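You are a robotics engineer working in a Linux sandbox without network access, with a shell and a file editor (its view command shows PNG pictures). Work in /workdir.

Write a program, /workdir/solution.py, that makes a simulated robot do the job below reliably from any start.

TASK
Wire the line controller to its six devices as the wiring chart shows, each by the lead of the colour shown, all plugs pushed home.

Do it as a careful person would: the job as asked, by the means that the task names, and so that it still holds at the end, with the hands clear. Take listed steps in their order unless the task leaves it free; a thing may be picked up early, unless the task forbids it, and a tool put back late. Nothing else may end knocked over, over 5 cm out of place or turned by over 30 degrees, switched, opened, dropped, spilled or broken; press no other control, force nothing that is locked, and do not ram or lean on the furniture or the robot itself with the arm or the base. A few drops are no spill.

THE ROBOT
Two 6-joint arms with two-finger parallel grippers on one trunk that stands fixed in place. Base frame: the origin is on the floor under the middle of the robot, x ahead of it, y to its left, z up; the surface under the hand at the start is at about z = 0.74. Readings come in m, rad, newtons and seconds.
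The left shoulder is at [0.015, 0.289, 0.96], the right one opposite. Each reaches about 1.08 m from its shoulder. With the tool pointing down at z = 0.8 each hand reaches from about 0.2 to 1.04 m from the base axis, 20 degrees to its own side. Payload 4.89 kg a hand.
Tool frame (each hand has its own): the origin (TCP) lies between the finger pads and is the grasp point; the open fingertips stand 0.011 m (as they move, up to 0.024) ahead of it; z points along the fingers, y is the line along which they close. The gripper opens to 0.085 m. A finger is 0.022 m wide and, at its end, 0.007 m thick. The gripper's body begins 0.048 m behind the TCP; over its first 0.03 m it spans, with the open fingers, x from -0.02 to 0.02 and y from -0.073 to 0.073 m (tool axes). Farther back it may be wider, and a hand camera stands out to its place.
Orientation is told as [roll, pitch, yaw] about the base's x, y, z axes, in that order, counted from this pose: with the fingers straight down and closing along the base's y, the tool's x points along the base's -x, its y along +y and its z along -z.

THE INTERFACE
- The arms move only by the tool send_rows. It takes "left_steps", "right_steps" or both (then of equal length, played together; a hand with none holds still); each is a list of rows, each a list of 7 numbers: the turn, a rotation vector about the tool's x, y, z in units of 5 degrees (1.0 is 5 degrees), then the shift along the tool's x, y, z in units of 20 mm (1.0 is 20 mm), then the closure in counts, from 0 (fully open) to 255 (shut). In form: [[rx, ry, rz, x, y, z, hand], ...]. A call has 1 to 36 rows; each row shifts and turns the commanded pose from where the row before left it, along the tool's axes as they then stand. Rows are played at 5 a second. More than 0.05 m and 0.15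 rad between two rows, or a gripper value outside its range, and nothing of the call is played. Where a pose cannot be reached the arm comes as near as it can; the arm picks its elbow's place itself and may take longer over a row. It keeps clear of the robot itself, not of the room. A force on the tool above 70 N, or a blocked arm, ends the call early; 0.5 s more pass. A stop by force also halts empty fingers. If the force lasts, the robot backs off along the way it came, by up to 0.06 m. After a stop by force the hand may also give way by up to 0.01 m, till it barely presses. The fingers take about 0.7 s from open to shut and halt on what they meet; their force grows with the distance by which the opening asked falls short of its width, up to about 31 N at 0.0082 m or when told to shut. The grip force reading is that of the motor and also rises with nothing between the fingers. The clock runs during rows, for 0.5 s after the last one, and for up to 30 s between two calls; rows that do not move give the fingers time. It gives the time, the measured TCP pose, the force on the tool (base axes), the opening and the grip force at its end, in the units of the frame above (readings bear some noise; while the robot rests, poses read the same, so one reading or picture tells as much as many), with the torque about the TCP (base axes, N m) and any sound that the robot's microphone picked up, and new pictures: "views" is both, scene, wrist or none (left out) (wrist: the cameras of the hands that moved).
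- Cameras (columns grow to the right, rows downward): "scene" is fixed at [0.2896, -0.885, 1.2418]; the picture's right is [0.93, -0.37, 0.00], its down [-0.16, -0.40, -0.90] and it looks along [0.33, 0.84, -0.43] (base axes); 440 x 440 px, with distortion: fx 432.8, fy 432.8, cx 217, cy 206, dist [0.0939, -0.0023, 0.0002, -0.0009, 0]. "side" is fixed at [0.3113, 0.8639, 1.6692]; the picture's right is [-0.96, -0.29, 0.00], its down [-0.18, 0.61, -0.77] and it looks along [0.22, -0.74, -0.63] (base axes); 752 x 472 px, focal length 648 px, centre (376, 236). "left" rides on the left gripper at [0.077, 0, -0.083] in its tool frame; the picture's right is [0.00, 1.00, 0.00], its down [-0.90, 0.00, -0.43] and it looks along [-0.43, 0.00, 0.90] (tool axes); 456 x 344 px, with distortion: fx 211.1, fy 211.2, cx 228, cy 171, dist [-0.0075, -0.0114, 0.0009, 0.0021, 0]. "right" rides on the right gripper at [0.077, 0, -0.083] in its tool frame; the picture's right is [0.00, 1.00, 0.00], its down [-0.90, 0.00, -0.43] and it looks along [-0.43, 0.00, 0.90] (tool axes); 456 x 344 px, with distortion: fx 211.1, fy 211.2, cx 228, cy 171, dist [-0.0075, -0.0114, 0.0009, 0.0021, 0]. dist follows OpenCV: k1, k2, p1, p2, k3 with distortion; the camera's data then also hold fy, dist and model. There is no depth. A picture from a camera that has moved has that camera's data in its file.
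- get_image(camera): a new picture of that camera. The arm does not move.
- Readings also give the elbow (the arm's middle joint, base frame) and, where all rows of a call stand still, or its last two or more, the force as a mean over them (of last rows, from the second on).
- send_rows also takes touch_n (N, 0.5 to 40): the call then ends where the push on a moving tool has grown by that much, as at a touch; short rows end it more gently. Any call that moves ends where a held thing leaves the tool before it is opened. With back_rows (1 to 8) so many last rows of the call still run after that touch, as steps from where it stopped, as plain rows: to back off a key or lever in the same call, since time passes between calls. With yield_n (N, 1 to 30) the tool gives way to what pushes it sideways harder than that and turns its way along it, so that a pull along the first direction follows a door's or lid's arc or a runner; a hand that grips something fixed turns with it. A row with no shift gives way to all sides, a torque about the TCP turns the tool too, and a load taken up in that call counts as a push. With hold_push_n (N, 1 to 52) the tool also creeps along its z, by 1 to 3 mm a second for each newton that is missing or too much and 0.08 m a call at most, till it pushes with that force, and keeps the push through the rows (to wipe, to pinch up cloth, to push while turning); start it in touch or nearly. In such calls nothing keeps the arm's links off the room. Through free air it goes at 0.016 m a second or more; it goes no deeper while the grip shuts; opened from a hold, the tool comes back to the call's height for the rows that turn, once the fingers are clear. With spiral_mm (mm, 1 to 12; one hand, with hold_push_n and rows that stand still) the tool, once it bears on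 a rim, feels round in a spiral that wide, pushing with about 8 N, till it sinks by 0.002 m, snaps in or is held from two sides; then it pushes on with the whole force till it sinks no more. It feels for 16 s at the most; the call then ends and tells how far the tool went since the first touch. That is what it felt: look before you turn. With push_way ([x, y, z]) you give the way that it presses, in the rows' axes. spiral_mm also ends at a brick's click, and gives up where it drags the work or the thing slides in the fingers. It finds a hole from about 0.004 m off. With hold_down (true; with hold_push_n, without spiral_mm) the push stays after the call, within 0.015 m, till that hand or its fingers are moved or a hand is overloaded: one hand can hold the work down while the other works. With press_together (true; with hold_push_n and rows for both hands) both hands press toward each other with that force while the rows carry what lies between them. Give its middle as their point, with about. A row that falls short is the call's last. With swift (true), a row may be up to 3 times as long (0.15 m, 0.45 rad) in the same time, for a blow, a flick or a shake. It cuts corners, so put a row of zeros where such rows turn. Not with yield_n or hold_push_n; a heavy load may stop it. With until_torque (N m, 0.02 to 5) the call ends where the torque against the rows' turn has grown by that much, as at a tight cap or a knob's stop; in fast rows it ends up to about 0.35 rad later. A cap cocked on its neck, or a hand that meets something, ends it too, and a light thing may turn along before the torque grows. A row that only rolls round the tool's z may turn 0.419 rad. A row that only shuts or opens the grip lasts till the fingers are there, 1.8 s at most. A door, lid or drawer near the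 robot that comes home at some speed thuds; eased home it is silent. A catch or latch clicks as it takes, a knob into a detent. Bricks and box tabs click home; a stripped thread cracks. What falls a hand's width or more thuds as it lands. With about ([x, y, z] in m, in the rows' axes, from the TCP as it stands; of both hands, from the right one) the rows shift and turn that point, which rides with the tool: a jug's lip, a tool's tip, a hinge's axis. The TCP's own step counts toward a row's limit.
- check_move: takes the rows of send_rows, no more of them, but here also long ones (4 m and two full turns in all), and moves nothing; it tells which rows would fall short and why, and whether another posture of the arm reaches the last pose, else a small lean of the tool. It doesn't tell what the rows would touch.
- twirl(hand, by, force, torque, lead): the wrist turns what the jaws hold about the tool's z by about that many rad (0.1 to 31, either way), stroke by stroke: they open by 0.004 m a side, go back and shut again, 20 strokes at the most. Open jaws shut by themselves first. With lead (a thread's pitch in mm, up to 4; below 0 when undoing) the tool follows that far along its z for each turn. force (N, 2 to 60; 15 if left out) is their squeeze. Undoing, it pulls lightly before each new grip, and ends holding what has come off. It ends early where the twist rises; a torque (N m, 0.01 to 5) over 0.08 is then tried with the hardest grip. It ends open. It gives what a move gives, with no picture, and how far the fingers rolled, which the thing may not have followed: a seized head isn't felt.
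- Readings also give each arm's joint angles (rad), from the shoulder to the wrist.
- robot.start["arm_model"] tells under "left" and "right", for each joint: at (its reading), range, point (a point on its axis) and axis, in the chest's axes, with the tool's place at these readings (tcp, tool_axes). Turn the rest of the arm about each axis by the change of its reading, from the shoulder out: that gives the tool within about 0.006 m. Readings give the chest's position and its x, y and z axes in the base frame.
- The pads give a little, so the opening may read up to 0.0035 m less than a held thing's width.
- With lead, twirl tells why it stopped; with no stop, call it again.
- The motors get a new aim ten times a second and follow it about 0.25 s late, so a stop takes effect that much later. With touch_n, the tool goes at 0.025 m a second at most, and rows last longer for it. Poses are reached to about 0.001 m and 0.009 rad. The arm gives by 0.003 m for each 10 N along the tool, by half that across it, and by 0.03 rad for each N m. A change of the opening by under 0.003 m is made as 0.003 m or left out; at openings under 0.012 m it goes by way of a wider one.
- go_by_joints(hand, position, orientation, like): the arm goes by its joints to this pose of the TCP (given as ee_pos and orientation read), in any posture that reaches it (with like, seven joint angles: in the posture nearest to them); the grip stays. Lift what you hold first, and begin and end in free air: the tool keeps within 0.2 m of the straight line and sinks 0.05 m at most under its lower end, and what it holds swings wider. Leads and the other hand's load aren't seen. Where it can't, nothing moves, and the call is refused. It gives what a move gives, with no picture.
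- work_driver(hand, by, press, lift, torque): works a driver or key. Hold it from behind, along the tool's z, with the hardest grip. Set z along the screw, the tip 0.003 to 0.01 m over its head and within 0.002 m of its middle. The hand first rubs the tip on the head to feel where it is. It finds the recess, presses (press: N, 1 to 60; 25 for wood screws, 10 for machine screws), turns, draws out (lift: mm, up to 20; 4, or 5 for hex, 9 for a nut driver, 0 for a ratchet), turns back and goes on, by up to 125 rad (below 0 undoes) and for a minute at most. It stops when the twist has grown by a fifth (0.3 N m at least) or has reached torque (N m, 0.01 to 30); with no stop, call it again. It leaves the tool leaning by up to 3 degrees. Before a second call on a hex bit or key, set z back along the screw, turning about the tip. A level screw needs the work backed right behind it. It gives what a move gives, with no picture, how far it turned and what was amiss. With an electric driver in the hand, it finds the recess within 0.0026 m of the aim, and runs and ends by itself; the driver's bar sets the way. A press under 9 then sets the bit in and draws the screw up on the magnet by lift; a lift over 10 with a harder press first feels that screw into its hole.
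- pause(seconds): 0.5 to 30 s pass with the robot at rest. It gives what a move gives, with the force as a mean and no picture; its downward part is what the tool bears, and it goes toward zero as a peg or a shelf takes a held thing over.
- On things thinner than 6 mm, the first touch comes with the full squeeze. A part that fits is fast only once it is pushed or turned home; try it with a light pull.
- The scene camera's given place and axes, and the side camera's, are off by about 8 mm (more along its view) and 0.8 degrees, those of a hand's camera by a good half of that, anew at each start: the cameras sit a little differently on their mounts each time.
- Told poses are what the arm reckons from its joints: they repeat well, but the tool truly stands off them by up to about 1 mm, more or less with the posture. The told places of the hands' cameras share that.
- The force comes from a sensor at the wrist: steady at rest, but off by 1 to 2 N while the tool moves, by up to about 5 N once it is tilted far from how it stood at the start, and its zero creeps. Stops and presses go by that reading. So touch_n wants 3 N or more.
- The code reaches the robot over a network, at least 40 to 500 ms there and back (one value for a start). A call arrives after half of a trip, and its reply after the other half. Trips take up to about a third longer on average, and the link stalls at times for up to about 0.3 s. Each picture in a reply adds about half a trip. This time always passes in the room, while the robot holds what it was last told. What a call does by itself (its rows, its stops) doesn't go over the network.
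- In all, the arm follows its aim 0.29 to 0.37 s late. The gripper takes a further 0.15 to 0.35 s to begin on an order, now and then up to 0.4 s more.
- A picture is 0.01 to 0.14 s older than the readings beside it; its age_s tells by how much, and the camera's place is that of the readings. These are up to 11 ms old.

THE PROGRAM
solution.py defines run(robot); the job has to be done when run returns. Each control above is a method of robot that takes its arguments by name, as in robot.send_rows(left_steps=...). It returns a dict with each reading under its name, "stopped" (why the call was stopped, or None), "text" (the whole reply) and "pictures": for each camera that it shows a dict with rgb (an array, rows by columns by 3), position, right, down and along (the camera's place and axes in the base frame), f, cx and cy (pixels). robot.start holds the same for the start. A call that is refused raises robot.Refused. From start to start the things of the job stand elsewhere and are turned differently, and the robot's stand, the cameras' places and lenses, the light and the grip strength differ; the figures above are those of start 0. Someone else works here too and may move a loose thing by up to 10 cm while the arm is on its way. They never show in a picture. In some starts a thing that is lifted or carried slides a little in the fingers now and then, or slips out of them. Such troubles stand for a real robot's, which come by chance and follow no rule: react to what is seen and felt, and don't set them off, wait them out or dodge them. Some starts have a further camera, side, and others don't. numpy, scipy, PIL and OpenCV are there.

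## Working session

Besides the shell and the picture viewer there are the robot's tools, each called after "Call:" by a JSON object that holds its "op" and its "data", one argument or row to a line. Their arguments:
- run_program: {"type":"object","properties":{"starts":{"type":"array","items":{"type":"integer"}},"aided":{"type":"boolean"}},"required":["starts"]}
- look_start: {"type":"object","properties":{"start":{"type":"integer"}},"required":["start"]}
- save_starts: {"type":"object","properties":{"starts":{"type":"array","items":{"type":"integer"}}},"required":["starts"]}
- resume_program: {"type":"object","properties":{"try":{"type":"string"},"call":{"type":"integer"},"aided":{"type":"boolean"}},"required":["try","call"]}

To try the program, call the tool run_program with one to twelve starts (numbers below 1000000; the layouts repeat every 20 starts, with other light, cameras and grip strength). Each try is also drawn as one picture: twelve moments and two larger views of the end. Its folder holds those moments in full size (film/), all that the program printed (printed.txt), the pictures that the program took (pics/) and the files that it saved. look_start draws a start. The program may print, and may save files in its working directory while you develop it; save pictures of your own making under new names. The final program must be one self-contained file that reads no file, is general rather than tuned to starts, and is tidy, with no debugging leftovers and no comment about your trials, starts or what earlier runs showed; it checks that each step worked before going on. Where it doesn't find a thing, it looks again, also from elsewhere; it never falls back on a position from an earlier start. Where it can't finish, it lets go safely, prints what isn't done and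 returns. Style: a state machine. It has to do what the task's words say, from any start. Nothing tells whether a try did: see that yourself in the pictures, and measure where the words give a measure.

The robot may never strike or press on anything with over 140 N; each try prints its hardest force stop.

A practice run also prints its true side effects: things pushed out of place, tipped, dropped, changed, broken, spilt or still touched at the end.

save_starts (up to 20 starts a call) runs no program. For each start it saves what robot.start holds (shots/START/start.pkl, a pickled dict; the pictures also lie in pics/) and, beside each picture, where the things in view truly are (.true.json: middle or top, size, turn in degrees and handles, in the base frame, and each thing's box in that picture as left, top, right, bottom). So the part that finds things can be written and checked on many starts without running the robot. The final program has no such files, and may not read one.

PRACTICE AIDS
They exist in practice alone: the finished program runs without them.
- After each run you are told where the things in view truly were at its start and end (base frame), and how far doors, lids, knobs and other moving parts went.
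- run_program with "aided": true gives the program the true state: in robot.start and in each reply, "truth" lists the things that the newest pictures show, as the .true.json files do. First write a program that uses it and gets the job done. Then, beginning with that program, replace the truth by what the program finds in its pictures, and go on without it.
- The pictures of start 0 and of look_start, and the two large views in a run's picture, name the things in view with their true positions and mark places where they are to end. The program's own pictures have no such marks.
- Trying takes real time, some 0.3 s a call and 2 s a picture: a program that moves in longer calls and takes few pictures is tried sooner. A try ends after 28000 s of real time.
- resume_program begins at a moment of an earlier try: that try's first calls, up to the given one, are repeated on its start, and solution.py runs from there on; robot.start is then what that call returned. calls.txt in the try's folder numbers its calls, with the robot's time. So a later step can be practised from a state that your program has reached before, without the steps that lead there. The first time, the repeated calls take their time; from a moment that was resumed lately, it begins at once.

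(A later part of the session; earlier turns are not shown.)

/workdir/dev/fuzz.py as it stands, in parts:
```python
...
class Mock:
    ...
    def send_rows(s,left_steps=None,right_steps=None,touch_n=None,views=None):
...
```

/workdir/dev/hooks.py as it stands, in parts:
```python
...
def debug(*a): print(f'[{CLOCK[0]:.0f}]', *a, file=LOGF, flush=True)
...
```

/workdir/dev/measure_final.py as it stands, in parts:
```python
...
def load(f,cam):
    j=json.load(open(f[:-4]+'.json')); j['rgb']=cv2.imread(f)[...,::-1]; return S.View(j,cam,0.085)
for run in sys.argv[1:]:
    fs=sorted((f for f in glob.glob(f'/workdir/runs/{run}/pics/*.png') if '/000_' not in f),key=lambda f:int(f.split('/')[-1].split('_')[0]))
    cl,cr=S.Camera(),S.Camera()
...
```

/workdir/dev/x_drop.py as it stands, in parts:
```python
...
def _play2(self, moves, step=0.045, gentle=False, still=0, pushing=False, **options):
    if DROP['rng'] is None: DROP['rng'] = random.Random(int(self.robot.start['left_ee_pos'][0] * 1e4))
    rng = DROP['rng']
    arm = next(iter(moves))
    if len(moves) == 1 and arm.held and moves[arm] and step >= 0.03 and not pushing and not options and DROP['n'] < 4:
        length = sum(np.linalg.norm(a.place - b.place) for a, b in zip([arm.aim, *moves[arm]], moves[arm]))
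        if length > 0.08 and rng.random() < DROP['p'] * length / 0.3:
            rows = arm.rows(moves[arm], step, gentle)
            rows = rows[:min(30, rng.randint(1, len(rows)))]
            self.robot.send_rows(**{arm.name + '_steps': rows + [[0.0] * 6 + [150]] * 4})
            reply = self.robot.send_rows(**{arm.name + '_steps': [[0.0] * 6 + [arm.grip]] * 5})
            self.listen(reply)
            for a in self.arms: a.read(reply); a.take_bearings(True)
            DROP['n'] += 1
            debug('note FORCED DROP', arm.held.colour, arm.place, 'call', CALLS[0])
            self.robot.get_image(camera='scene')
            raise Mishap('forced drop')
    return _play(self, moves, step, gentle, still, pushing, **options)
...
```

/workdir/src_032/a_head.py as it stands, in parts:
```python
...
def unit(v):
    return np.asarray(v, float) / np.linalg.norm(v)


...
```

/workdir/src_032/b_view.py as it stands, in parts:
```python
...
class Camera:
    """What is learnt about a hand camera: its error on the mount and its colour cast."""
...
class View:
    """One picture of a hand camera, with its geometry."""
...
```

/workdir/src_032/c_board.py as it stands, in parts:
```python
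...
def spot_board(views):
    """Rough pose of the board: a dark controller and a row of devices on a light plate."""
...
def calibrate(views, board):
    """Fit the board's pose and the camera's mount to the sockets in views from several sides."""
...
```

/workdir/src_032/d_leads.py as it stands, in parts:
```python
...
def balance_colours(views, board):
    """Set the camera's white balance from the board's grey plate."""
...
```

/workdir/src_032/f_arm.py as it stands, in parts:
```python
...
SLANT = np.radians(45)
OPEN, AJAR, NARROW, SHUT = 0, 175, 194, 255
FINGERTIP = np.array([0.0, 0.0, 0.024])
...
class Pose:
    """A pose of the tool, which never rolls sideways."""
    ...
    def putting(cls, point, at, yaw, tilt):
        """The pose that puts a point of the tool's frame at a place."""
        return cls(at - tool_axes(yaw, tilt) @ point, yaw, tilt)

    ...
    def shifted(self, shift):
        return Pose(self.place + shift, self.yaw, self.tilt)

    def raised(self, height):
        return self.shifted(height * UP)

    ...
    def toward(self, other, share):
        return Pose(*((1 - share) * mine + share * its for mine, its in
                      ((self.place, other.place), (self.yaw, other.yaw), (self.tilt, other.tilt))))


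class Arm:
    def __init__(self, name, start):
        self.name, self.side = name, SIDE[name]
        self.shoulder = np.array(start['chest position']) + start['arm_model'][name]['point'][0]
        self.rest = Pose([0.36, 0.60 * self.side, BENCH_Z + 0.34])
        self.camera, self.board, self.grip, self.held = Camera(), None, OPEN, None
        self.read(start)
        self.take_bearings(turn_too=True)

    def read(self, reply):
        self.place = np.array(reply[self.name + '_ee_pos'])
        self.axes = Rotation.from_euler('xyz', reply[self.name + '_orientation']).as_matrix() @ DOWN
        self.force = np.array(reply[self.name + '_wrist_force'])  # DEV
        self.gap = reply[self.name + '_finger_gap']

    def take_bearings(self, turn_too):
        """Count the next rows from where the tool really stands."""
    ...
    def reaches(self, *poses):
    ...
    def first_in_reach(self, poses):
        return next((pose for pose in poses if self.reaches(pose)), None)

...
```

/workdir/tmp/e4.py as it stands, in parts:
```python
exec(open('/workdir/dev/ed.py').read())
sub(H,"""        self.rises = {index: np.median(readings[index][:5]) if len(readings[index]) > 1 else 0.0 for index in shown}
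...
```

View /workdir/runs/036_start536/film.png

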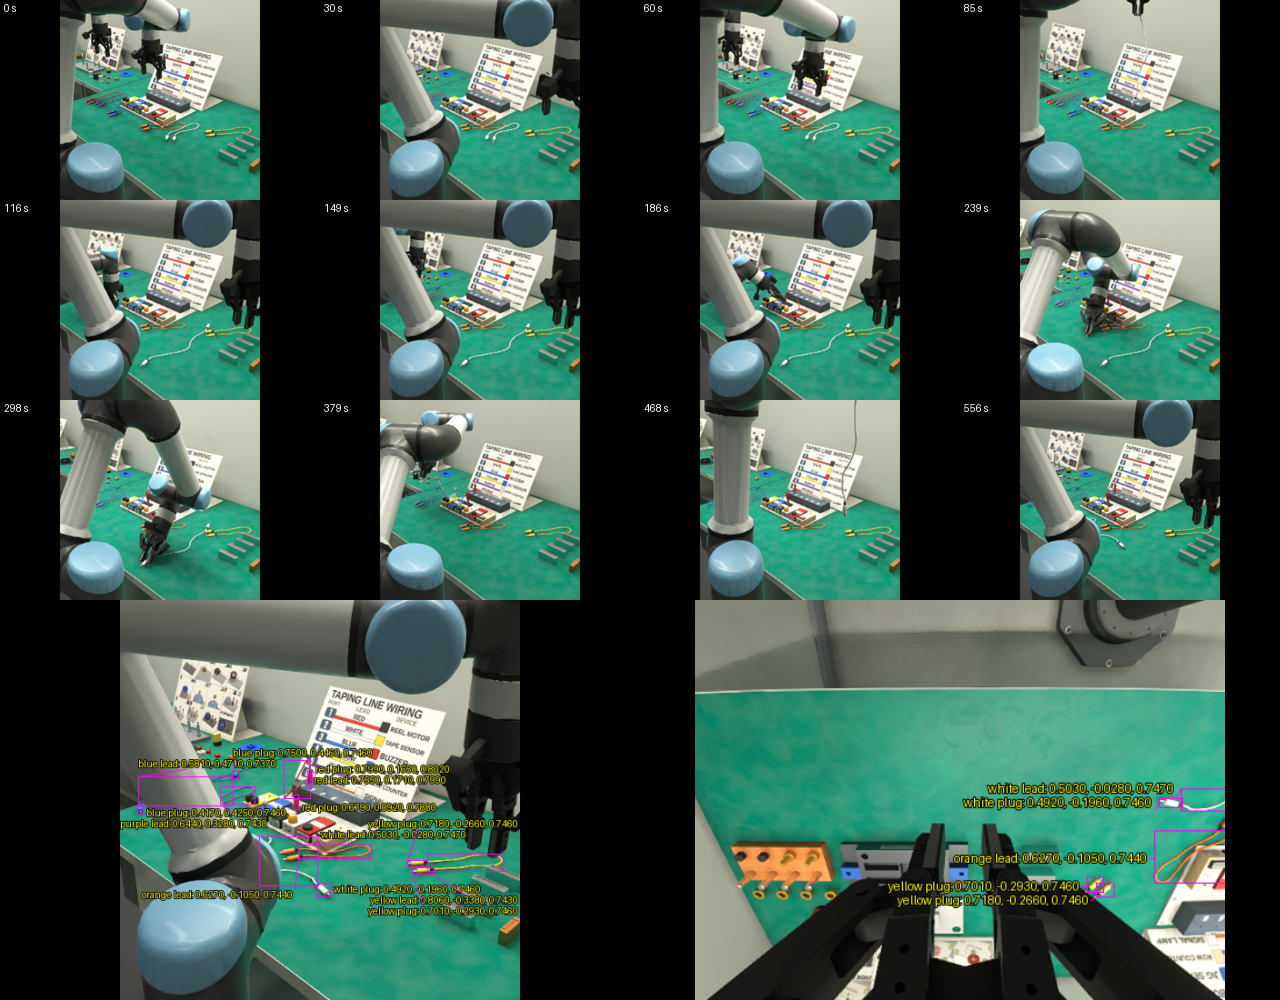

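```bash
cd /workdir; sed -n '/^200 /,/^222 /p' runs/036_start536/calls.txt | tr '\n' ';'; echo; sed -n '/^252 /,$p' runs/036_start536/calls.txt | tr '\n' ';'; echo; python - <<'E'
import pickle,numpy as np
s=pickle.load(open('shots/536/start.pkl','rb'))
m=s['arm_model']['right']
for k,v in m.items(): print(k,v)
E
cat dev/hooks.py | head -70
```

```text
200 430.6 s send_rows;201 433.0 s send_rows;202 434.3 s send_rows;203 436.9 s send_rows;204 438.3 s send_rows;205 440.9 s send_rows;206 442.3 s send_rows;207 444.9 s send_rows;208 446.4 s send_rows;209 448.7 s send_rows;210 450.1 s send_rows;211 452.6 s send_rows;212 454.1 s send_rows;213 456.5 s send_rows;214 457.9 s send_rows;215 460.2 s send_rows;216 461.8 s send_rows;217 464.3 s send_rows;218 466.0 s send_rows;219 468.4 s send_rows;220 469.9 s send_rows;221 472.2 s send_rows;222 473.8 s send_rows;
252 530.2 s send_rows;253 532.8 s send_rows;254 534.3 s send_rows;255 536.7 s send_rows;256 538.2 s send_rows;257 543.9 s send_rows;258 547.9 s send_rows;259 550.0 s send_rows;260 551.6 s send_rows;261 556.1 s send_rows;
at [0.39706, 0.2878, 0.0, 1.59052, 1.88024, 1.57115, 0.39602]
range [[-2.96706, 2.96706], [-1.65806, 1.95477], [0.0, 0.0], [0.03491, 2.86234], [-1.15192, 4.76475], [-2.96706, 2.96706], [-3.05433, 3.05433]]
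point [[0.06, -0.42, 0.0], [0.0066, -0.2927, 0.0], [0.0066, -0.2927, 0.0], [0.1686, -0.3669, 0.4075], [0.5131, -0.2224, 0.2888], [0.464, -0.1053, 0.2888], [0.5564, -0.0666, 0.189]]
axis [[0.0, 0.0, 1.0], [-0.3867, 0.9222, 0.0], [0.0, 0.0, 0.0], [-0.3867, 0.9222, 0.0], [0.3867, -0.9222, 0.0], [-0.9222, -0.3867, -0.0018], [0.0018, 0.0003, -1.0]]
slides [False, False, False, False, False, False, False]
tcp [0.5567, -0.0665, 0.047]
tool_axes [[-1.0, -0.0011, -0.0018], [-0.0011, 1.0, 0.0003], [0.0018, 0.0003, -1.0]]



import pickle, time, io, base64, zlib, traceback, os
np.set_printoptions(suppress=True, linewidth=200, precision=4)
LOG, CLOCK, CALLS = [], [0.0], [0]
PEEK = __PEEK__
RESUME = __RESUME__
LOGF = open('log.txt', 'w')
def debug(*a): print(f'[{CLOCK[0]:.0f}]', *a, file=LOGF, flush=True)
class Counted:
    def __init__(self, robot): self._r = robot
    def __getattr__(self, name):
        f = getattr(self._r, name)
        if name in ('start', 'Refused'): return f
        def call(**k):
            CALLS[0] += 1
            r = f(**k); CLOCK[0] = r.get('clock', CLOCK[0])
            return r
        return call
def trace(rig, moves, reply):
    extra = [l for l in reply['text'].split('\n') if l and not l.startswith(('left', 'right', 'clock', 'chest'))]
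    for arm in moves:
        print(f"   #{CALLS[0]} {reply['clock']:.1f} {arm.name[0]} {arm.place} y{np.degrees(arm.aim.yaw):.0f} t{np.degrees(arm.aim.tilt):.0f} e{((arm.place - arm.aim.place) * 1000).round(1)} F{arm.force} g{arm.gap}", (reply['stopped'] or '')[:60], [e[:300] for e in extra if not e.startswith('stop')] or '', file=LOGF, flush=True)
def keep(rig, arm, reply):
    picture = dict(reply['pictures'][arm.name])
    entry = dict(arm=arm.name, picture=picture, gap=arm.gap, mount=arm.camera.mount, balance=arm.camera.balance, level=arm.camera.level, clock=CLOCK[0], place=arm.place, axes=arm.axes,
                 held=arm.held and (arm.held.colour, arm.held.centre, arm.held.way), board=arm.board and [*arm.board.origin, arm.board.yaw], truth=reply.get('truth'), call=CALLS[0])
    LOG.append(entry)
    debug('view', CALLS[0])
def peek(job, name):
    if PEEK:
        cam = 'side' if 'side' in job.rig.robot.start.get('pictures', {}) else 'scene'
        r = job.rig.robot.get_image(camera=cam)
        debug('peek', name, CALLS[0])
class P(pickle.Pickler):
    def persistent_id(self, obj):
        if isinstance(obj, type) and obj.__module__ == Job.__module__ and globals().get(obj.__name__) is obj: return obj.__name__
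        if isinstance(obj, Counted): return 'ROBOT'
        if isinstance(obj, View): return 'NONE'
class U(pickle.Unpickler):
    def persistent_load(self, key): return None if key == 'NONE' else globals()[key]
STATES = {}
def note_state(job, state):
    debug('==', state.__name__, job.wire and job.wire.colour, job.arm and job.arm.name, 'call', CALLS[0])
    if job.bench is not None and state.__name__ in ('find_plug', 'line_up', 'unplug', 'finish', 'inspect', 'plan_work', 'carry_to_device', 'carry_to_port', 'lay_out'):
        buf = io.BytesIO(); P(buf).dump((job, state.__name__)); STATES.setdefault(CALLS[0], zlib.compress(buf.getvalue(), 1))
def begin(robot):
    global ROBOT, RESUME
    ROBOT = Counted(robot)
    if RESUME:
        RESUME = min(RESUME, key=lambda r: abs(r[2] - robot.start['clock']))
        CALLS[0] = RESUME[0]
        job, name = U(io.BytesIO(zlib.decompress(base64.b64decode(RESUME[1])))).load()
        for w in job.wires: w.__dict__.setdefault('failures', 0); w.__dict__.setdefault('layings', [])
        job.__dict__.setdefault('rises', None); job.__dict__.setdefault('reseated', [])
        return job, getattr(job, name)
    job = Job(ROBOT)
    return job, job.find_board
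def dump(job):
    pickle.dump(LOG, open('log.pkl', 'wb')); pickle.dump(STATES, open('states.pkl', 'wb'))
    print('END', round(CLOCK[0]), 'filled', sorted(job.bench.filled) if job.bench else None, 'looks', [w.looks for w in job.wires])
def note_press(job, depth, rest):
    arm, seat = job.arm, job.seat
    debug('press', job.socket(), round(depth, 4), 'tip', ((arm.place - seat.place) @ turn_z(seat.yaw) * 1000).round(1), 'F', ((arm.force - rest) @ turn_z(seat.yaw)).round(1), 'snap' in job.rig.sounds)
```

```bash
cd /workdir; sed -n '/^150 /,/^200 /p' runs/036_start536/calls.txt | sed 's/ s send_rows//; s/ s get_image/ IMG/' | tr '\n' ';'; echo; head -12 runs/036_start536/calls.txt | tr '\n' ';'
```

```text
150 332.4;151 334.0;152 337.9;153 339.0;154 341.1;155 342.3;156 344.4;157 348.4;158 349.5;159 351.7;160 354.2;161 358.4;162 358.6 IMG;163 361.1;164 361.3 IMG;165 363.8;166 364.0 IMG;167 365.6;168 368.8;169 369.9;170 372.1;171 373.6;172 376.3;173 378.7;174 380.4;175 382.8;176 384.5;177 386.9;178 388.4;179 390.7;180 392.1;181 394.4;182 395.7;183 398.3;184 399.6;185 402.2;186 403.6;187 406.0;188 407.4;189 410.0;190 411.3;191 413.9;192 415.2;193 417.8;194 419.3;195 421.6;196 423.0;197 425.3;198 426.7;199 429.2;200 430.6;
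1 2.2 s send_rows;2 2.5 s get_image;3 2.8 s get_image;4 6.5 s send_rows;5 9.2 s send_rows;6 9.5 s get_image;7 13.5 s send_rows;8 13.8 s get_image;9 16.7 s send_rows;10 16.9 s get_image;11 20.6 s send_rows;12 20.8 s get_image;
```

```bash
cd /workdir; cat > dev/x_536.py <<'E'

def run(robot):
    start = dict(robot.start)
    start['chest position'] = [0, 0, 0.96]
    start['arm_model'] = {'left': {'point': [[0.06, 0.42, 0]]}, 'right': {'point': [[0.06, -0.42, 0]]}}
    arm = Arm('right', start); arm.grip = SHUT
    def show(tag, r):
        arm.read(r)
        debug(tag, r['clock'], arm.place, 'err', ((arm.place - arm.aim.place) * 1000).round(1), np.array(r['right_joint angles']), r['stopped'], r['right_wrist_force'])
        debug('   ', [l for l in r['text'].split('\n') if l and not l.startswith(('left', 'right', 'clock', 'chest'))])
    show('start', robot.start)
    debug('left', robot.start['left_ee_pos'], robot.start['left_elbow'], 'right elbow', robot.start['right_elbow'])
    seat = Pose.putting(FINGERTIP, np.array([0.799, 0.125, 0.74 + 0.0483 + 0.02]), np.pi / 2, -SLANT)
    apex = seat.shifted([-0.12, 0.073, -0.014])
    apex = arm.first_in_reach(apex.raised(h) for h in (0.27, 0.22, 0.17)) or apex.raised(0.13)
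    first = arm.aim.raised(0.10)
    debug('reach', [arm.reaches(first.toward(apex, s)) for s in np.linspace(0, 1, 11)])
    rows = arm.rows([first, apex, seat.raised(0.13)], 0.035, False)
    debug(len(rows), robot.check_move(right_steps=rows)['text'])
    show('carry', robot.send_rows(right_steps=rows))
    for k in range(3):
        arm.take_bearings(True)
        way = unit(arm.rest.place - arm.place)
        rows = arm.rows([arm.aim.shifted(0.04 * way)], 0.01, False) + [[0] * 6 + [255]] * 3
        debug(robot.check_move(right_steps=rows)['text'])
        show('recover', robot.send_rows(right_steps=rows))
        arm.take_bearings(True)
        rows = arm.rows([arm.aim.raised(0.12)], 0.035, False)
        debug(robot.check_move(right_steps=rows)['text'])
        show('up', robot.send_rows(right_steps=rows))
E
python dev/build.py dev +dev/x_536.py
```

```text
1612 lines
```

Call:
{"op": "resume_program", "data": {
  "try": "036_start536",
  "call": 171
}}

```text
start 536: the program ran to its end; ended at 391 s after 14 calls; force stops 0; side effects: wr white lead a is still touched; picture: runs/037_start536/film.png
truly, at the start (base frame, m): red lead middle [0.627, 0.382, 0.743]; red plug middle [0.514, 0.399, 0.746], turned -90.0 degrees; red plug middle [0.513, 0.367, 0.746], turned -90.0 degrees; white lead middle [0.661, -0.175, 0.743]; white plug middle [0.547, -0.172, 0.746], turned -58.0 degrees; white plug middle [0.563, -0.199, 0.746], turned -58.0 degrees; blue lead middle [0.592, 0.229, 0.743]; blue plug middle [0.52, 0.195, 0.746], turned -108.0 degrees; blue plug middle [0.511, 0.165, 0.746], turned -108.0 degrees; yellow lead middle [0.806, -0.338, 0.743]; yellow plug middle [0.718, -0.266, 0.746], turned -121.0 degrees; yellow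 plug middle [0.701, -0.293, 0.746], turned -121.0 degrees; purple lead middle [0.644, 0.328, 0.743]; purple plug middle [0.529, 0.335, 0.746], turned -86.0 degrees; purple plug middle [0.532, 0.303, 0.746], turned -86.0 degrees; orange lead middle [0.627, -0.105, 0.744]
truly, at the end (base frame, m): red lead middle [0.755, 0.171, 0.799]; red plug middle [0.679, 0.092, 0.788], turned -120.0 degrees; red plug middle [0.799, 0.165, 0.802], turned -9.0 degrees; white lead middle [0.599, 0.177, 0.98]; white plug middle [0.493, 0.159, 1.143], turned 85.0 degrees; white plug middle [0.676, 0.197, 0.789], turned -68.0 degrees; blue lead middle [0.581, 0.471, 0.737]; blue plug middle [0.75, 0.446, 0.746], turned -58.0 degrees; blue plug middle [0.417, 0.425, 0.746], turned 157.0 degrees; yellow lead middle [0.806, -0.338, 0.743]; yellow plug middle [0.718, -0.266, 0.746], turned -121.0 degrees; yellow plug middle [0.701, -0.293, 0.746], turned -121.0 degrees; purple lead middle [0.644, 0.328, 0.743]; purple plug middle [0.529, 0.335, 0.746], turned -86.0 degrees; purple plug middle [0.532, 0.303, 0.746], turned -86.0 degrees; orange lead middle [0.627, -0.105, 0.744]
```

```bash
cd /workdir; cut -c1-420 runs/037_start536/log.txt; grep -c "fell short" runs/036_start552/printed.txt; grep -h "== recover" -B3 runs/025_start136/log.txt | head -24 | cut -c1-200
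```

```text
[0] start 373.6 [0.4805 0.31   0.7953] err [0. 0. 0.] [0.686 1.117 0.    0.853 1.679 0.826 1.157] None [-0.7, 0.3, 0.1]
[0]     []
[0] left [0.3593, 0.5993, 1.0807] [-0.035, 0.2799, 1.3501] right elbow [0.3508, -0.1731, 1.1469]
[0] reach [True, True, False, False, False, True, True, True, True, True, True]
[0] 30 right hand would fall short: row 9 (row 9: joint 3 at its end (1 is at the shoulder); short by 0.015 m and 0.122 rad; another posture of the arm reaches the last pose)
[0] carry 376.7 [0.5264 0.2785 0.9395] err [-272.6  170.5  -15.8] [0.737 1.265 0.    0.042 1.023 1.278 0.768] None [-0.2, 0.2, 0.6]
[0]     []
[0] every row is in reach
[0] recover 379.3 [0.5189 0.2396 0.9457] err [-0.1 -0.1 -0. ] [0.709 1.002 0.    0.546 1.251 1.286 0.74 ] None [0.1, 0.5, 0.7]
[0]     []
[0] right hand would fall short: row 4 (row 4: joint 3 at its end (1 is at the shoulder); short by 0.029 m and 0.0 rad; no clear posture reaches the last pose from here; it does with the tool turned by [0.157, -0.192, -0.07] rad about the base axes)
[0] up 381.5 [0.518  0.2383 1.0363] err [ -0.9  -1.3 -29.4] [0.709 1.143 0.    0.033 0.88  1.286 0.74 ] None [-0.1, 0.1, 0.4]
[0]     []
[0] every row is in reach
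[0] recover 384.1 [0.5107 0.1996 1.038 ] err [ 0.1  0.6 -0.3] [0.679 0.876 0.    0.545 1.115 1.297 0.709] None [0.3, 0.3, 0.4]
[0]     []
[0] right hand would fall short: row 3, 4 (row 3: joint 3 at its end (1 is at the shoulder); short by 0.019 m and 0.0 rad; no clear posture reaches the last pose from here; it does with the tool turned by [0.471, -0.035, -0.209] rad about the base axes)
[0] up 386.0 [0.5099 0.1982 1.1089] err [ -0.8  -1.4 -49.1] [0.677 1.049 0.    0.019 0.768 1.297 0.712] None [0.6, -0.2, 0.1]
[0]     []
[0] every row is in reach
[0] recover 388.8 [0.5018 0.1598 1.107 ] err [-0.7  0.9 -0.5] [0.646 0.777 0.    0.546 1.012 1.307 0.681] None [0.6, 0.2, 0.5]
[0]     []
[0] right hand would fall short: row 3, 4 (row 3: joint 3 at its end (1 is at the shoulder); short by 0.031 m and 0.0 rad; no clear posture reaches the last pose from here; it does with the tool turned by [0.471, -0.035, -0.209] rad about the base axes)
[0] up 390.6 [0.5017 0.1588 1.1649] err [ -0.1  -1.  -62.1] [0.644 0.962 0.    0.028 0.681 1.307 0.681] None [2.7, 0.7, -4.6]
[0]     []
6
   #70 135.3 l [ 0.8062 -0.1756  1.2504] y-39 t-45 e[ 0.6 -0.2  0.4] F[-0.3  0.  -0.3] g0.0115  
[135] peek aloft 71
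   #72 139.2 l [ 0.6251 -0.2831  1.0264] y30 t0 e[165.7  92.2 244.4] F[ 0.3 -0.1  0.3] g0.0119  
[139] == recover blue left call 72
   #73 140.5 l [ 0.624  -0.2818  1.033 ] y9 t-14 e[ -1.1   1.3 -23.4] F[ 0.1  0.  -0.1] g0.0119  
[140] == recover blue left call 73
   #74 141.8 l [ 0.6233 -0.2811  1.0405] y9 t-14 e[ -0.7   0.7 -22.5] F[ 0.1 -0.5 -0.1] g0.0119  
[142] == recover blue left call 74
   #75 143.0 l [ 0.6226 -0.2797  1.0429] y9 t-14 e[ -0.7   1.4 -27.6] F[ 0.  -0.7 -0.5] g0.0119  
[143] == recover blue left call 75
   #76 144.3 l [ 0.6217 -0.2788  1.0492] y9 t-14 e[ -0.9   0.9 -23.7] F[ 0.1 -0.2 -0.3] g0.0119  
[144] == recover blue left call 76
   #77 145.5 l [ 0.6211 -0.2778  1.0523] y9 t-14 e[ -0.6   1.  -26.9] F[ 0.2 -0.3 -0.4] g0.0119  
[146] == recover blue left call 77
   #78 146.8 l [ 0.6208 -0.276   1.0583] y9 t-14 e[ -0.3   1.8 -24. ] F[ 0.1 -0.3 -0.3] g0.0119  
[147] == recover blue left call 78
   #79 148.0 l [ 0.6194 -0.2757  1.061 ] y9 t-15 e[ -1.4   0.3 -27.3] F[ 0.2 -0.1 -0.4] g0.0119  
[148] == recover blue left call 79
   #80 149.1 l [ 0.6189 -0.2749  1.0639] y9 t-15 e[ -0.5   0.8 -27.1] F[ 0.5 -0.8 -0.4] g0.0119  
[149] == recover blue left call 80
   #81 150.4 l [ 0.6181 -0.2732  1.0706] y9 t-15 e[ -0.8   1.7 -23.3] F[ 0.2 -0.3 -0.4] g0.0119  
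[150] == recover blue left call 81
   #82 151.6 l [ 0.6171 -0.2726  1.0724] y9 t-15 e[ -1.    0.6 -28.2] F[-0.3 -0.1 -0.6] g0.0119  
[152] == recover blue left call 82
```

```bash
cd /workdir; cat > dev/story.py <<'E'
"story.py RUN from to : call, time and camera pose of the pictures of a run (from/to = call numbers); gaps in time of the moves between"
import sys,glob,json,numpy as np
run,a,b=sys.argv[1],int(sys.argv[2]),int(sys.argv[3])
C=[l.split() for l in open(f'/workdir/runs/{run}/calls.txt') if l.split()[0].isdigit()]
I=[c for c in C if 'get_image' in c]
F=sorted((f for f in glob.glob(f'/workdir/runs/{run}/pics/*.json') if '/000_' not in f),key=lambda f:int(f.split('/')[-1].split('_')[0]))
out=[]
for c,f in zip(I,F):
    if a<=int(c[0])<=b:
        j=json.load(open(f)); R=np.array([j['right'],j['down'],j['along']]).T
        ax=R@np.array([[0,1,0],[-.903,0,-.43],[-.43,0,.903]]); tcp=np.array(j['position'])-ax@[.077,0,-.083]
        out.append(f"#{c[0]} {f.split('_')[-1][0]} {' '.join(str(int(round(1000*v))) for v in tcp)} y{np.degrees(np.arctan2(-ax[0,1],ax[1,1])):.0f} t{np.degrees(np.arctan2(ax[2,0],-ax[2,2])):.0f}")
print(' | '.join(out))
E
python dev/story.py 036_start513 440 700
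```

```text
#444 l 666 187 986 y-0 t9 | #445 r 668 -352 987 y0 t9 | #447 l 467 187 985 y-0 t9 | #448 r 467 -352 987 y0 t9 | #451 r 365 -194 886 y12 t12 | #466 l 666 186 985 y-0 t9 | #467 r 667 -352 986 y-0 t9 | #469 l 466 187 985 y-0 t9 | #470 r 467 -353 987 y-0 t9 | #473 l 439 53 889 y84 t12 | #475 l 588 37 872 y86 t45 | #477 l 438 47 822 y86 t45 | #490 l 597 -101 853 y-17 t-45 | #507 r 432 -224 890 y30 t11 | #509 l 672 118 986 y-0 t9 | #510 r 673 -422 986 y-0 t9 | #512 l 473 117 986 y-0 t9 | #513 r 473 -422 986 y-0 t9 | #516 r 646 -691 890 y6 t11 | #518 l 709 242 985 y-0 t9 | #519 r 709 -296 987 y-0 t9 | #521 l 509 242 986 y-0 t9 | #522 r 510 -297 986 y-0 t9 | #524 l 598 174 985 y-0 t9 | #525 r 598 -365 986 y-0 t9 | #527 l 398 174 986 y-0 t9 | #528 r 399 -365 987 y-0 t9 | #538 l 597 -101 856 y-17 t-45 | #555 r 454 -256 890 y40 t11 | #557 l 673 117 985 y0 t9 | #558 r 673 -422 986 y0 t9 | #560 l 473 116 986 y0 t9 | #561 r 474 -422 986 y0 t9 | #564 r 616 -691 890 y6 t11 | #566 l 709 243 985 y0 t9 | #567 r 710 -296 987 y-0 t9 | #569 l 509 242 987 y0 t9 | #570 r 509 -297 985 y-0 t9 | #572 l 598 174 985 y0 t9 | #573 r 599 -365 987 y0 t9 | #575 l 397 174 986 y0 t9 | #576 r 398 -365 987 y-0 t9 | #586 l 597 -101 858 y-17 t-45 | #603 r 483 -284 890 y50 t11 | #605 r 522 -253 891 y15 t12 | #607 l 709 242 985 y0 t9 | #608 r 710 -297 986 y-0 t9 | #610 l 509 242 986 y0 t9 | #611 r 510 -297 987 y-0 t9 | #613 l 597 174 984 y0 t9 | #614 r 598 -364 987 y-0 t9 | #616 l 397 174 987 y0 t9 | #617 r 398 -365 987 y-0 t9 | #627 l 597 -102 861 y-17 t-45 | #644 r 432 -225 890 y30 t11 | #646 l 674 117 985 y0 t9 | #647 r 674 -422 987 y-0 t9 | #649 l 473 116 986 y0 t9 | #650 r 474 -422 986 y-0 t9 | #653 r 630 -704 891 y-9 t11 | #655 l 710 243 984 y0 t9 | #656 r 710 -297 986 y-0 t9 | #658 l 509 241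 986 y0 t9 | #659 r 510 -297 986 y-0 t9 | #661 l 597 175 985 y0 t9 | #662 r 598 -365 986 y-0 t9 | #664 l 397 174 986 y0 t9 | #665 r 399 -364 986 y-0 t9 | #668 r 561 -83 927 y-0 t-54 | #670 r 567 -138 925 y17 t-54 | #672 r 583 -190 926 y34 t-54 | #674 r 567 -27 926 y-17 t-54 | #676 r 583 26 926 y-35 t-54 | #678 r 593 -82 954 y0 t-40 | #680 r 597 -128 954 y17 t-40 | #682 r 611 -172 954 y34 t-40 | #684 r 597 -36 953 y-17 t-40 | #686 r 609 8 954 y-34 t-40 | #688 r 631 -82 973 y0 t-26 | #690 r 635 -117 972 y17 t-26 | #692 r 641 -150 973 y34 t-26 | #694 r 634 -48 972 y-17 t-26 | #696 r 641 -14 973 y-34 t-26
```

```bash
cd /workdir; python dev/pic.py 3 1.1 036_start513:451,507,513,516,555,605,668,672,678
```

```text
(no output)
```

View /workdir/tmp/m.png

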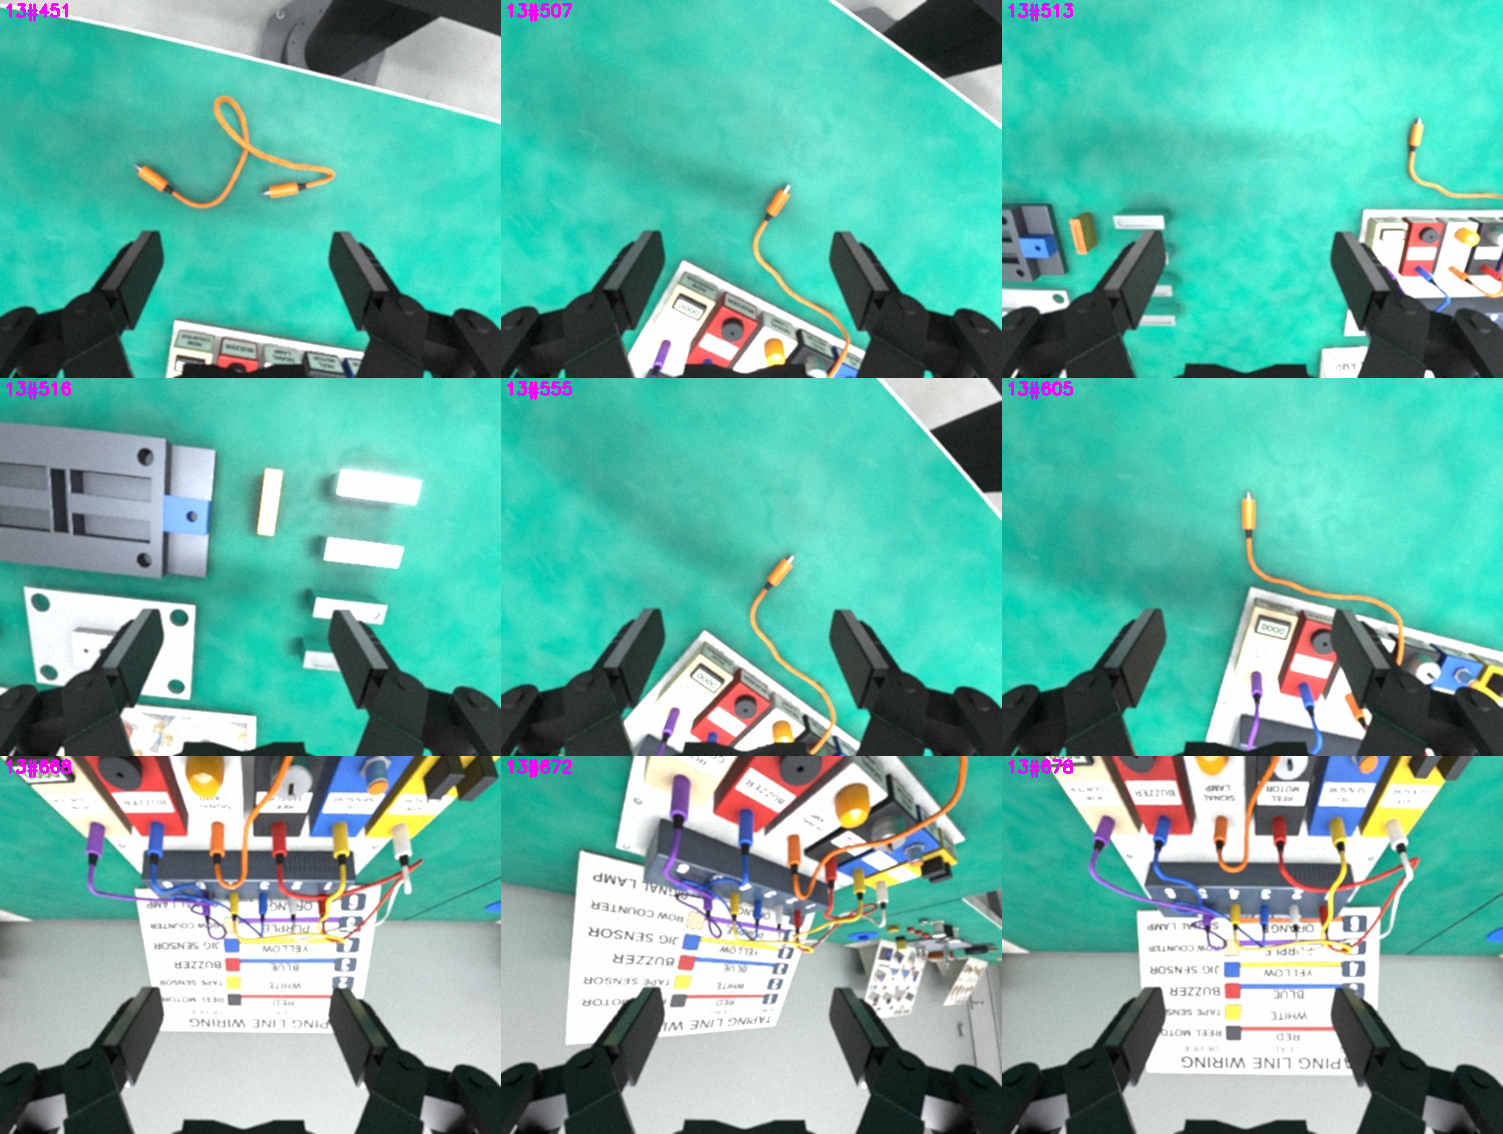

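```bash
cd /workdir
cat > dev/replay.py <<'E'
"replay(run) rebuilds cameras and views of any run from its saved pictures, with the code in src/"
import sys,glob,json,cv2,types,numpy as np
def source(d='src'):
    s=''.join(open(f).read() for f in sorted(glob.glob(f'/workdir/{d}/*.py')))
    m=types.ModuleType('S'); exec(compile(''.join(l for l in s.splitlines(True) if not l.rstrip().endswith('# DEV')),d,'exec'),m.__dict__); return m
def pictures(run):
    C=[l.split() for l in open(f'/workdir/runs/{run}/calls.txt') if l.split()[0].isdigit()]
    I=[int(c[0]) for c in C if 'get_image' in c]
    F=sorted((f for f in glob.glob(f'/workdir/runs/{run}/pics/*.png') if '/000_' not in f),key=lambda f:int(f.split('/')[-1].split('_')[0]))
    return [(n,f.split('_')[-1][:-4],f) for n,f in zip(I,F)]
def load(S,f,cam,gap=0.085,gain=1.0):
    j=json.load(open(f[:-4]+'.json')); j['rgb']=np.minimum(cv2.imread(f)[...,::-1]*gain,255); return S.View(j,cam,gap)
def replay(S,run,gain=1.0):
    P=pictures(run); cams={'left':S.Camera(),'right':S.Camera()}; boards={}; bviews={}
    board=S.spot_board([load(S,f,cams[h],gain=gain) for _,h,f in P[:2]]); k=2
    for name,cam in cams.items():
        views=[];b=None
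        while b is None and P[k][1]==name and len(views)<9:
            views.append(load(S,P[k][2],cam,gain=gain)); k+=1
            if len(views)>4: b=S.calibrate(views,board)
        if b is None: raise RuntimeError('no calibration '+name)
        while name=='left' and P[k][1]=='left': k+=1
        board=boards[name]=b; bviews[name]=views; S.balance_colours(views,board)
    return cams,boards,bviews,P[k:]
def tool(f):
    j=json.load(open(f[:-4]+'.json')); R=np.array([j['right'],j['down'],j['along']]).T
    ax=R@np.array([[0,1,0],[-.903,0,-.43],[-.43,0,.903]])
    return np.array(j['position'])-ax@[.077,0,-.083], np.degrees(np.arctan2(-ax[0,1],ax[1,1])), np.degrees(np.arctan2(ax[2,0],-ax[2,2]))
E
cat > tmp/t1.py <<'E'
import sys; sys.path.insert(0,'/workdir/dev')
from replay import *
np.set_printoptions(precision=2,suppress=True,linewidth=170)
S=source()
cams,boards,bv,P=replay(S,'036_start513')
print(cams['right'].balance,cams['left'].balance)
for n,h,f in P:
    p,yaw,tilt=tool(f)
    if h=='right' and 0.87<p[2]<0.9 and 5<tilt<15:
        v=load(S,f,cams[h]); sh=v.shade
        hsv=cv2.cvtColor(v.rgb/255,cv2.COLOR_RGB2HSV)
        m=(hsv[...,1]>0.3)&(hsv[...,0]<80)&(hsv[...,0]>12)&(hsv[...,2]>0.5); m[:100]=m[230:]=False; m[:,:180]=m[:,280:]=False
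        m=cv2.erode(m.astype(np.uint8),np.ones((5,5),np.uint8))>0
        print(n,'level',round(cams[h].level), m.sum(), *( (np.median(v.raw[m],0), np.percentile(hsv[m][:,0],[10,50,90]), np.percentile(hsv[m][:,1],[10,50,90])) if m.sum()>20 else ()))
E
python tmp/t1.py
```

```text
[1.01 1.   0.99] [1.04 0.99 0.97]
36 level 215 97 [255. 177.  76.] [29.85 33.59 38.71] [0.67 0.7  0.75]
106 level 217 0
134 level 198 0
166 level 216 0
228 level 205 0
256 level 205 495 [255. 253. 115.] [39.31 59.39 60.  ] [0.38 0.55 0.67]
288 level 224 133 [255. 255. 113.] [58.92 60.   60.  ] [0.47 0.56 0.64]
350 level 201 0
398 level 204 0
420 level 199 24 [247.  141.   61.5] [24.89 25.72 27.16] [0.72 0.75 0.78]
429 level 205 131 [255. 202. 100.] [34.8  39.29 44.69] [0.51 0.61 0.7 ]
451 level 209 203 [255. 198.  95.] [30.2  38.46 45.41] [0.48 0.63 0.73]
507 level 217 108 [255.  192.5  95. ] [28.88 36.55 40.45] [0.56 0.63 0.74]
516 level 215 0
555 level 212 110 [255.  207.5 110. ] [32.28 40.52 46.97] [0.48 0.57 0.73]
564 level 186 22 [255.  246.  168.5] [52.03 54.1  56.57] [0.33 0.34 0.35]
603 level 186 117 [255. 184.  96.] [28.16 33.18 35.63] [0.55 0.62 0.75]
605 level 221 152 [255.  231.5 127.5] [38.31 48.87 58.25] [0.38 0.5  0.67]
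644 level 200 110 [255.  200.5 107. ] [30.69 37.82 47.87] [0.44 0.58 0.72]
653 level 208 0
```

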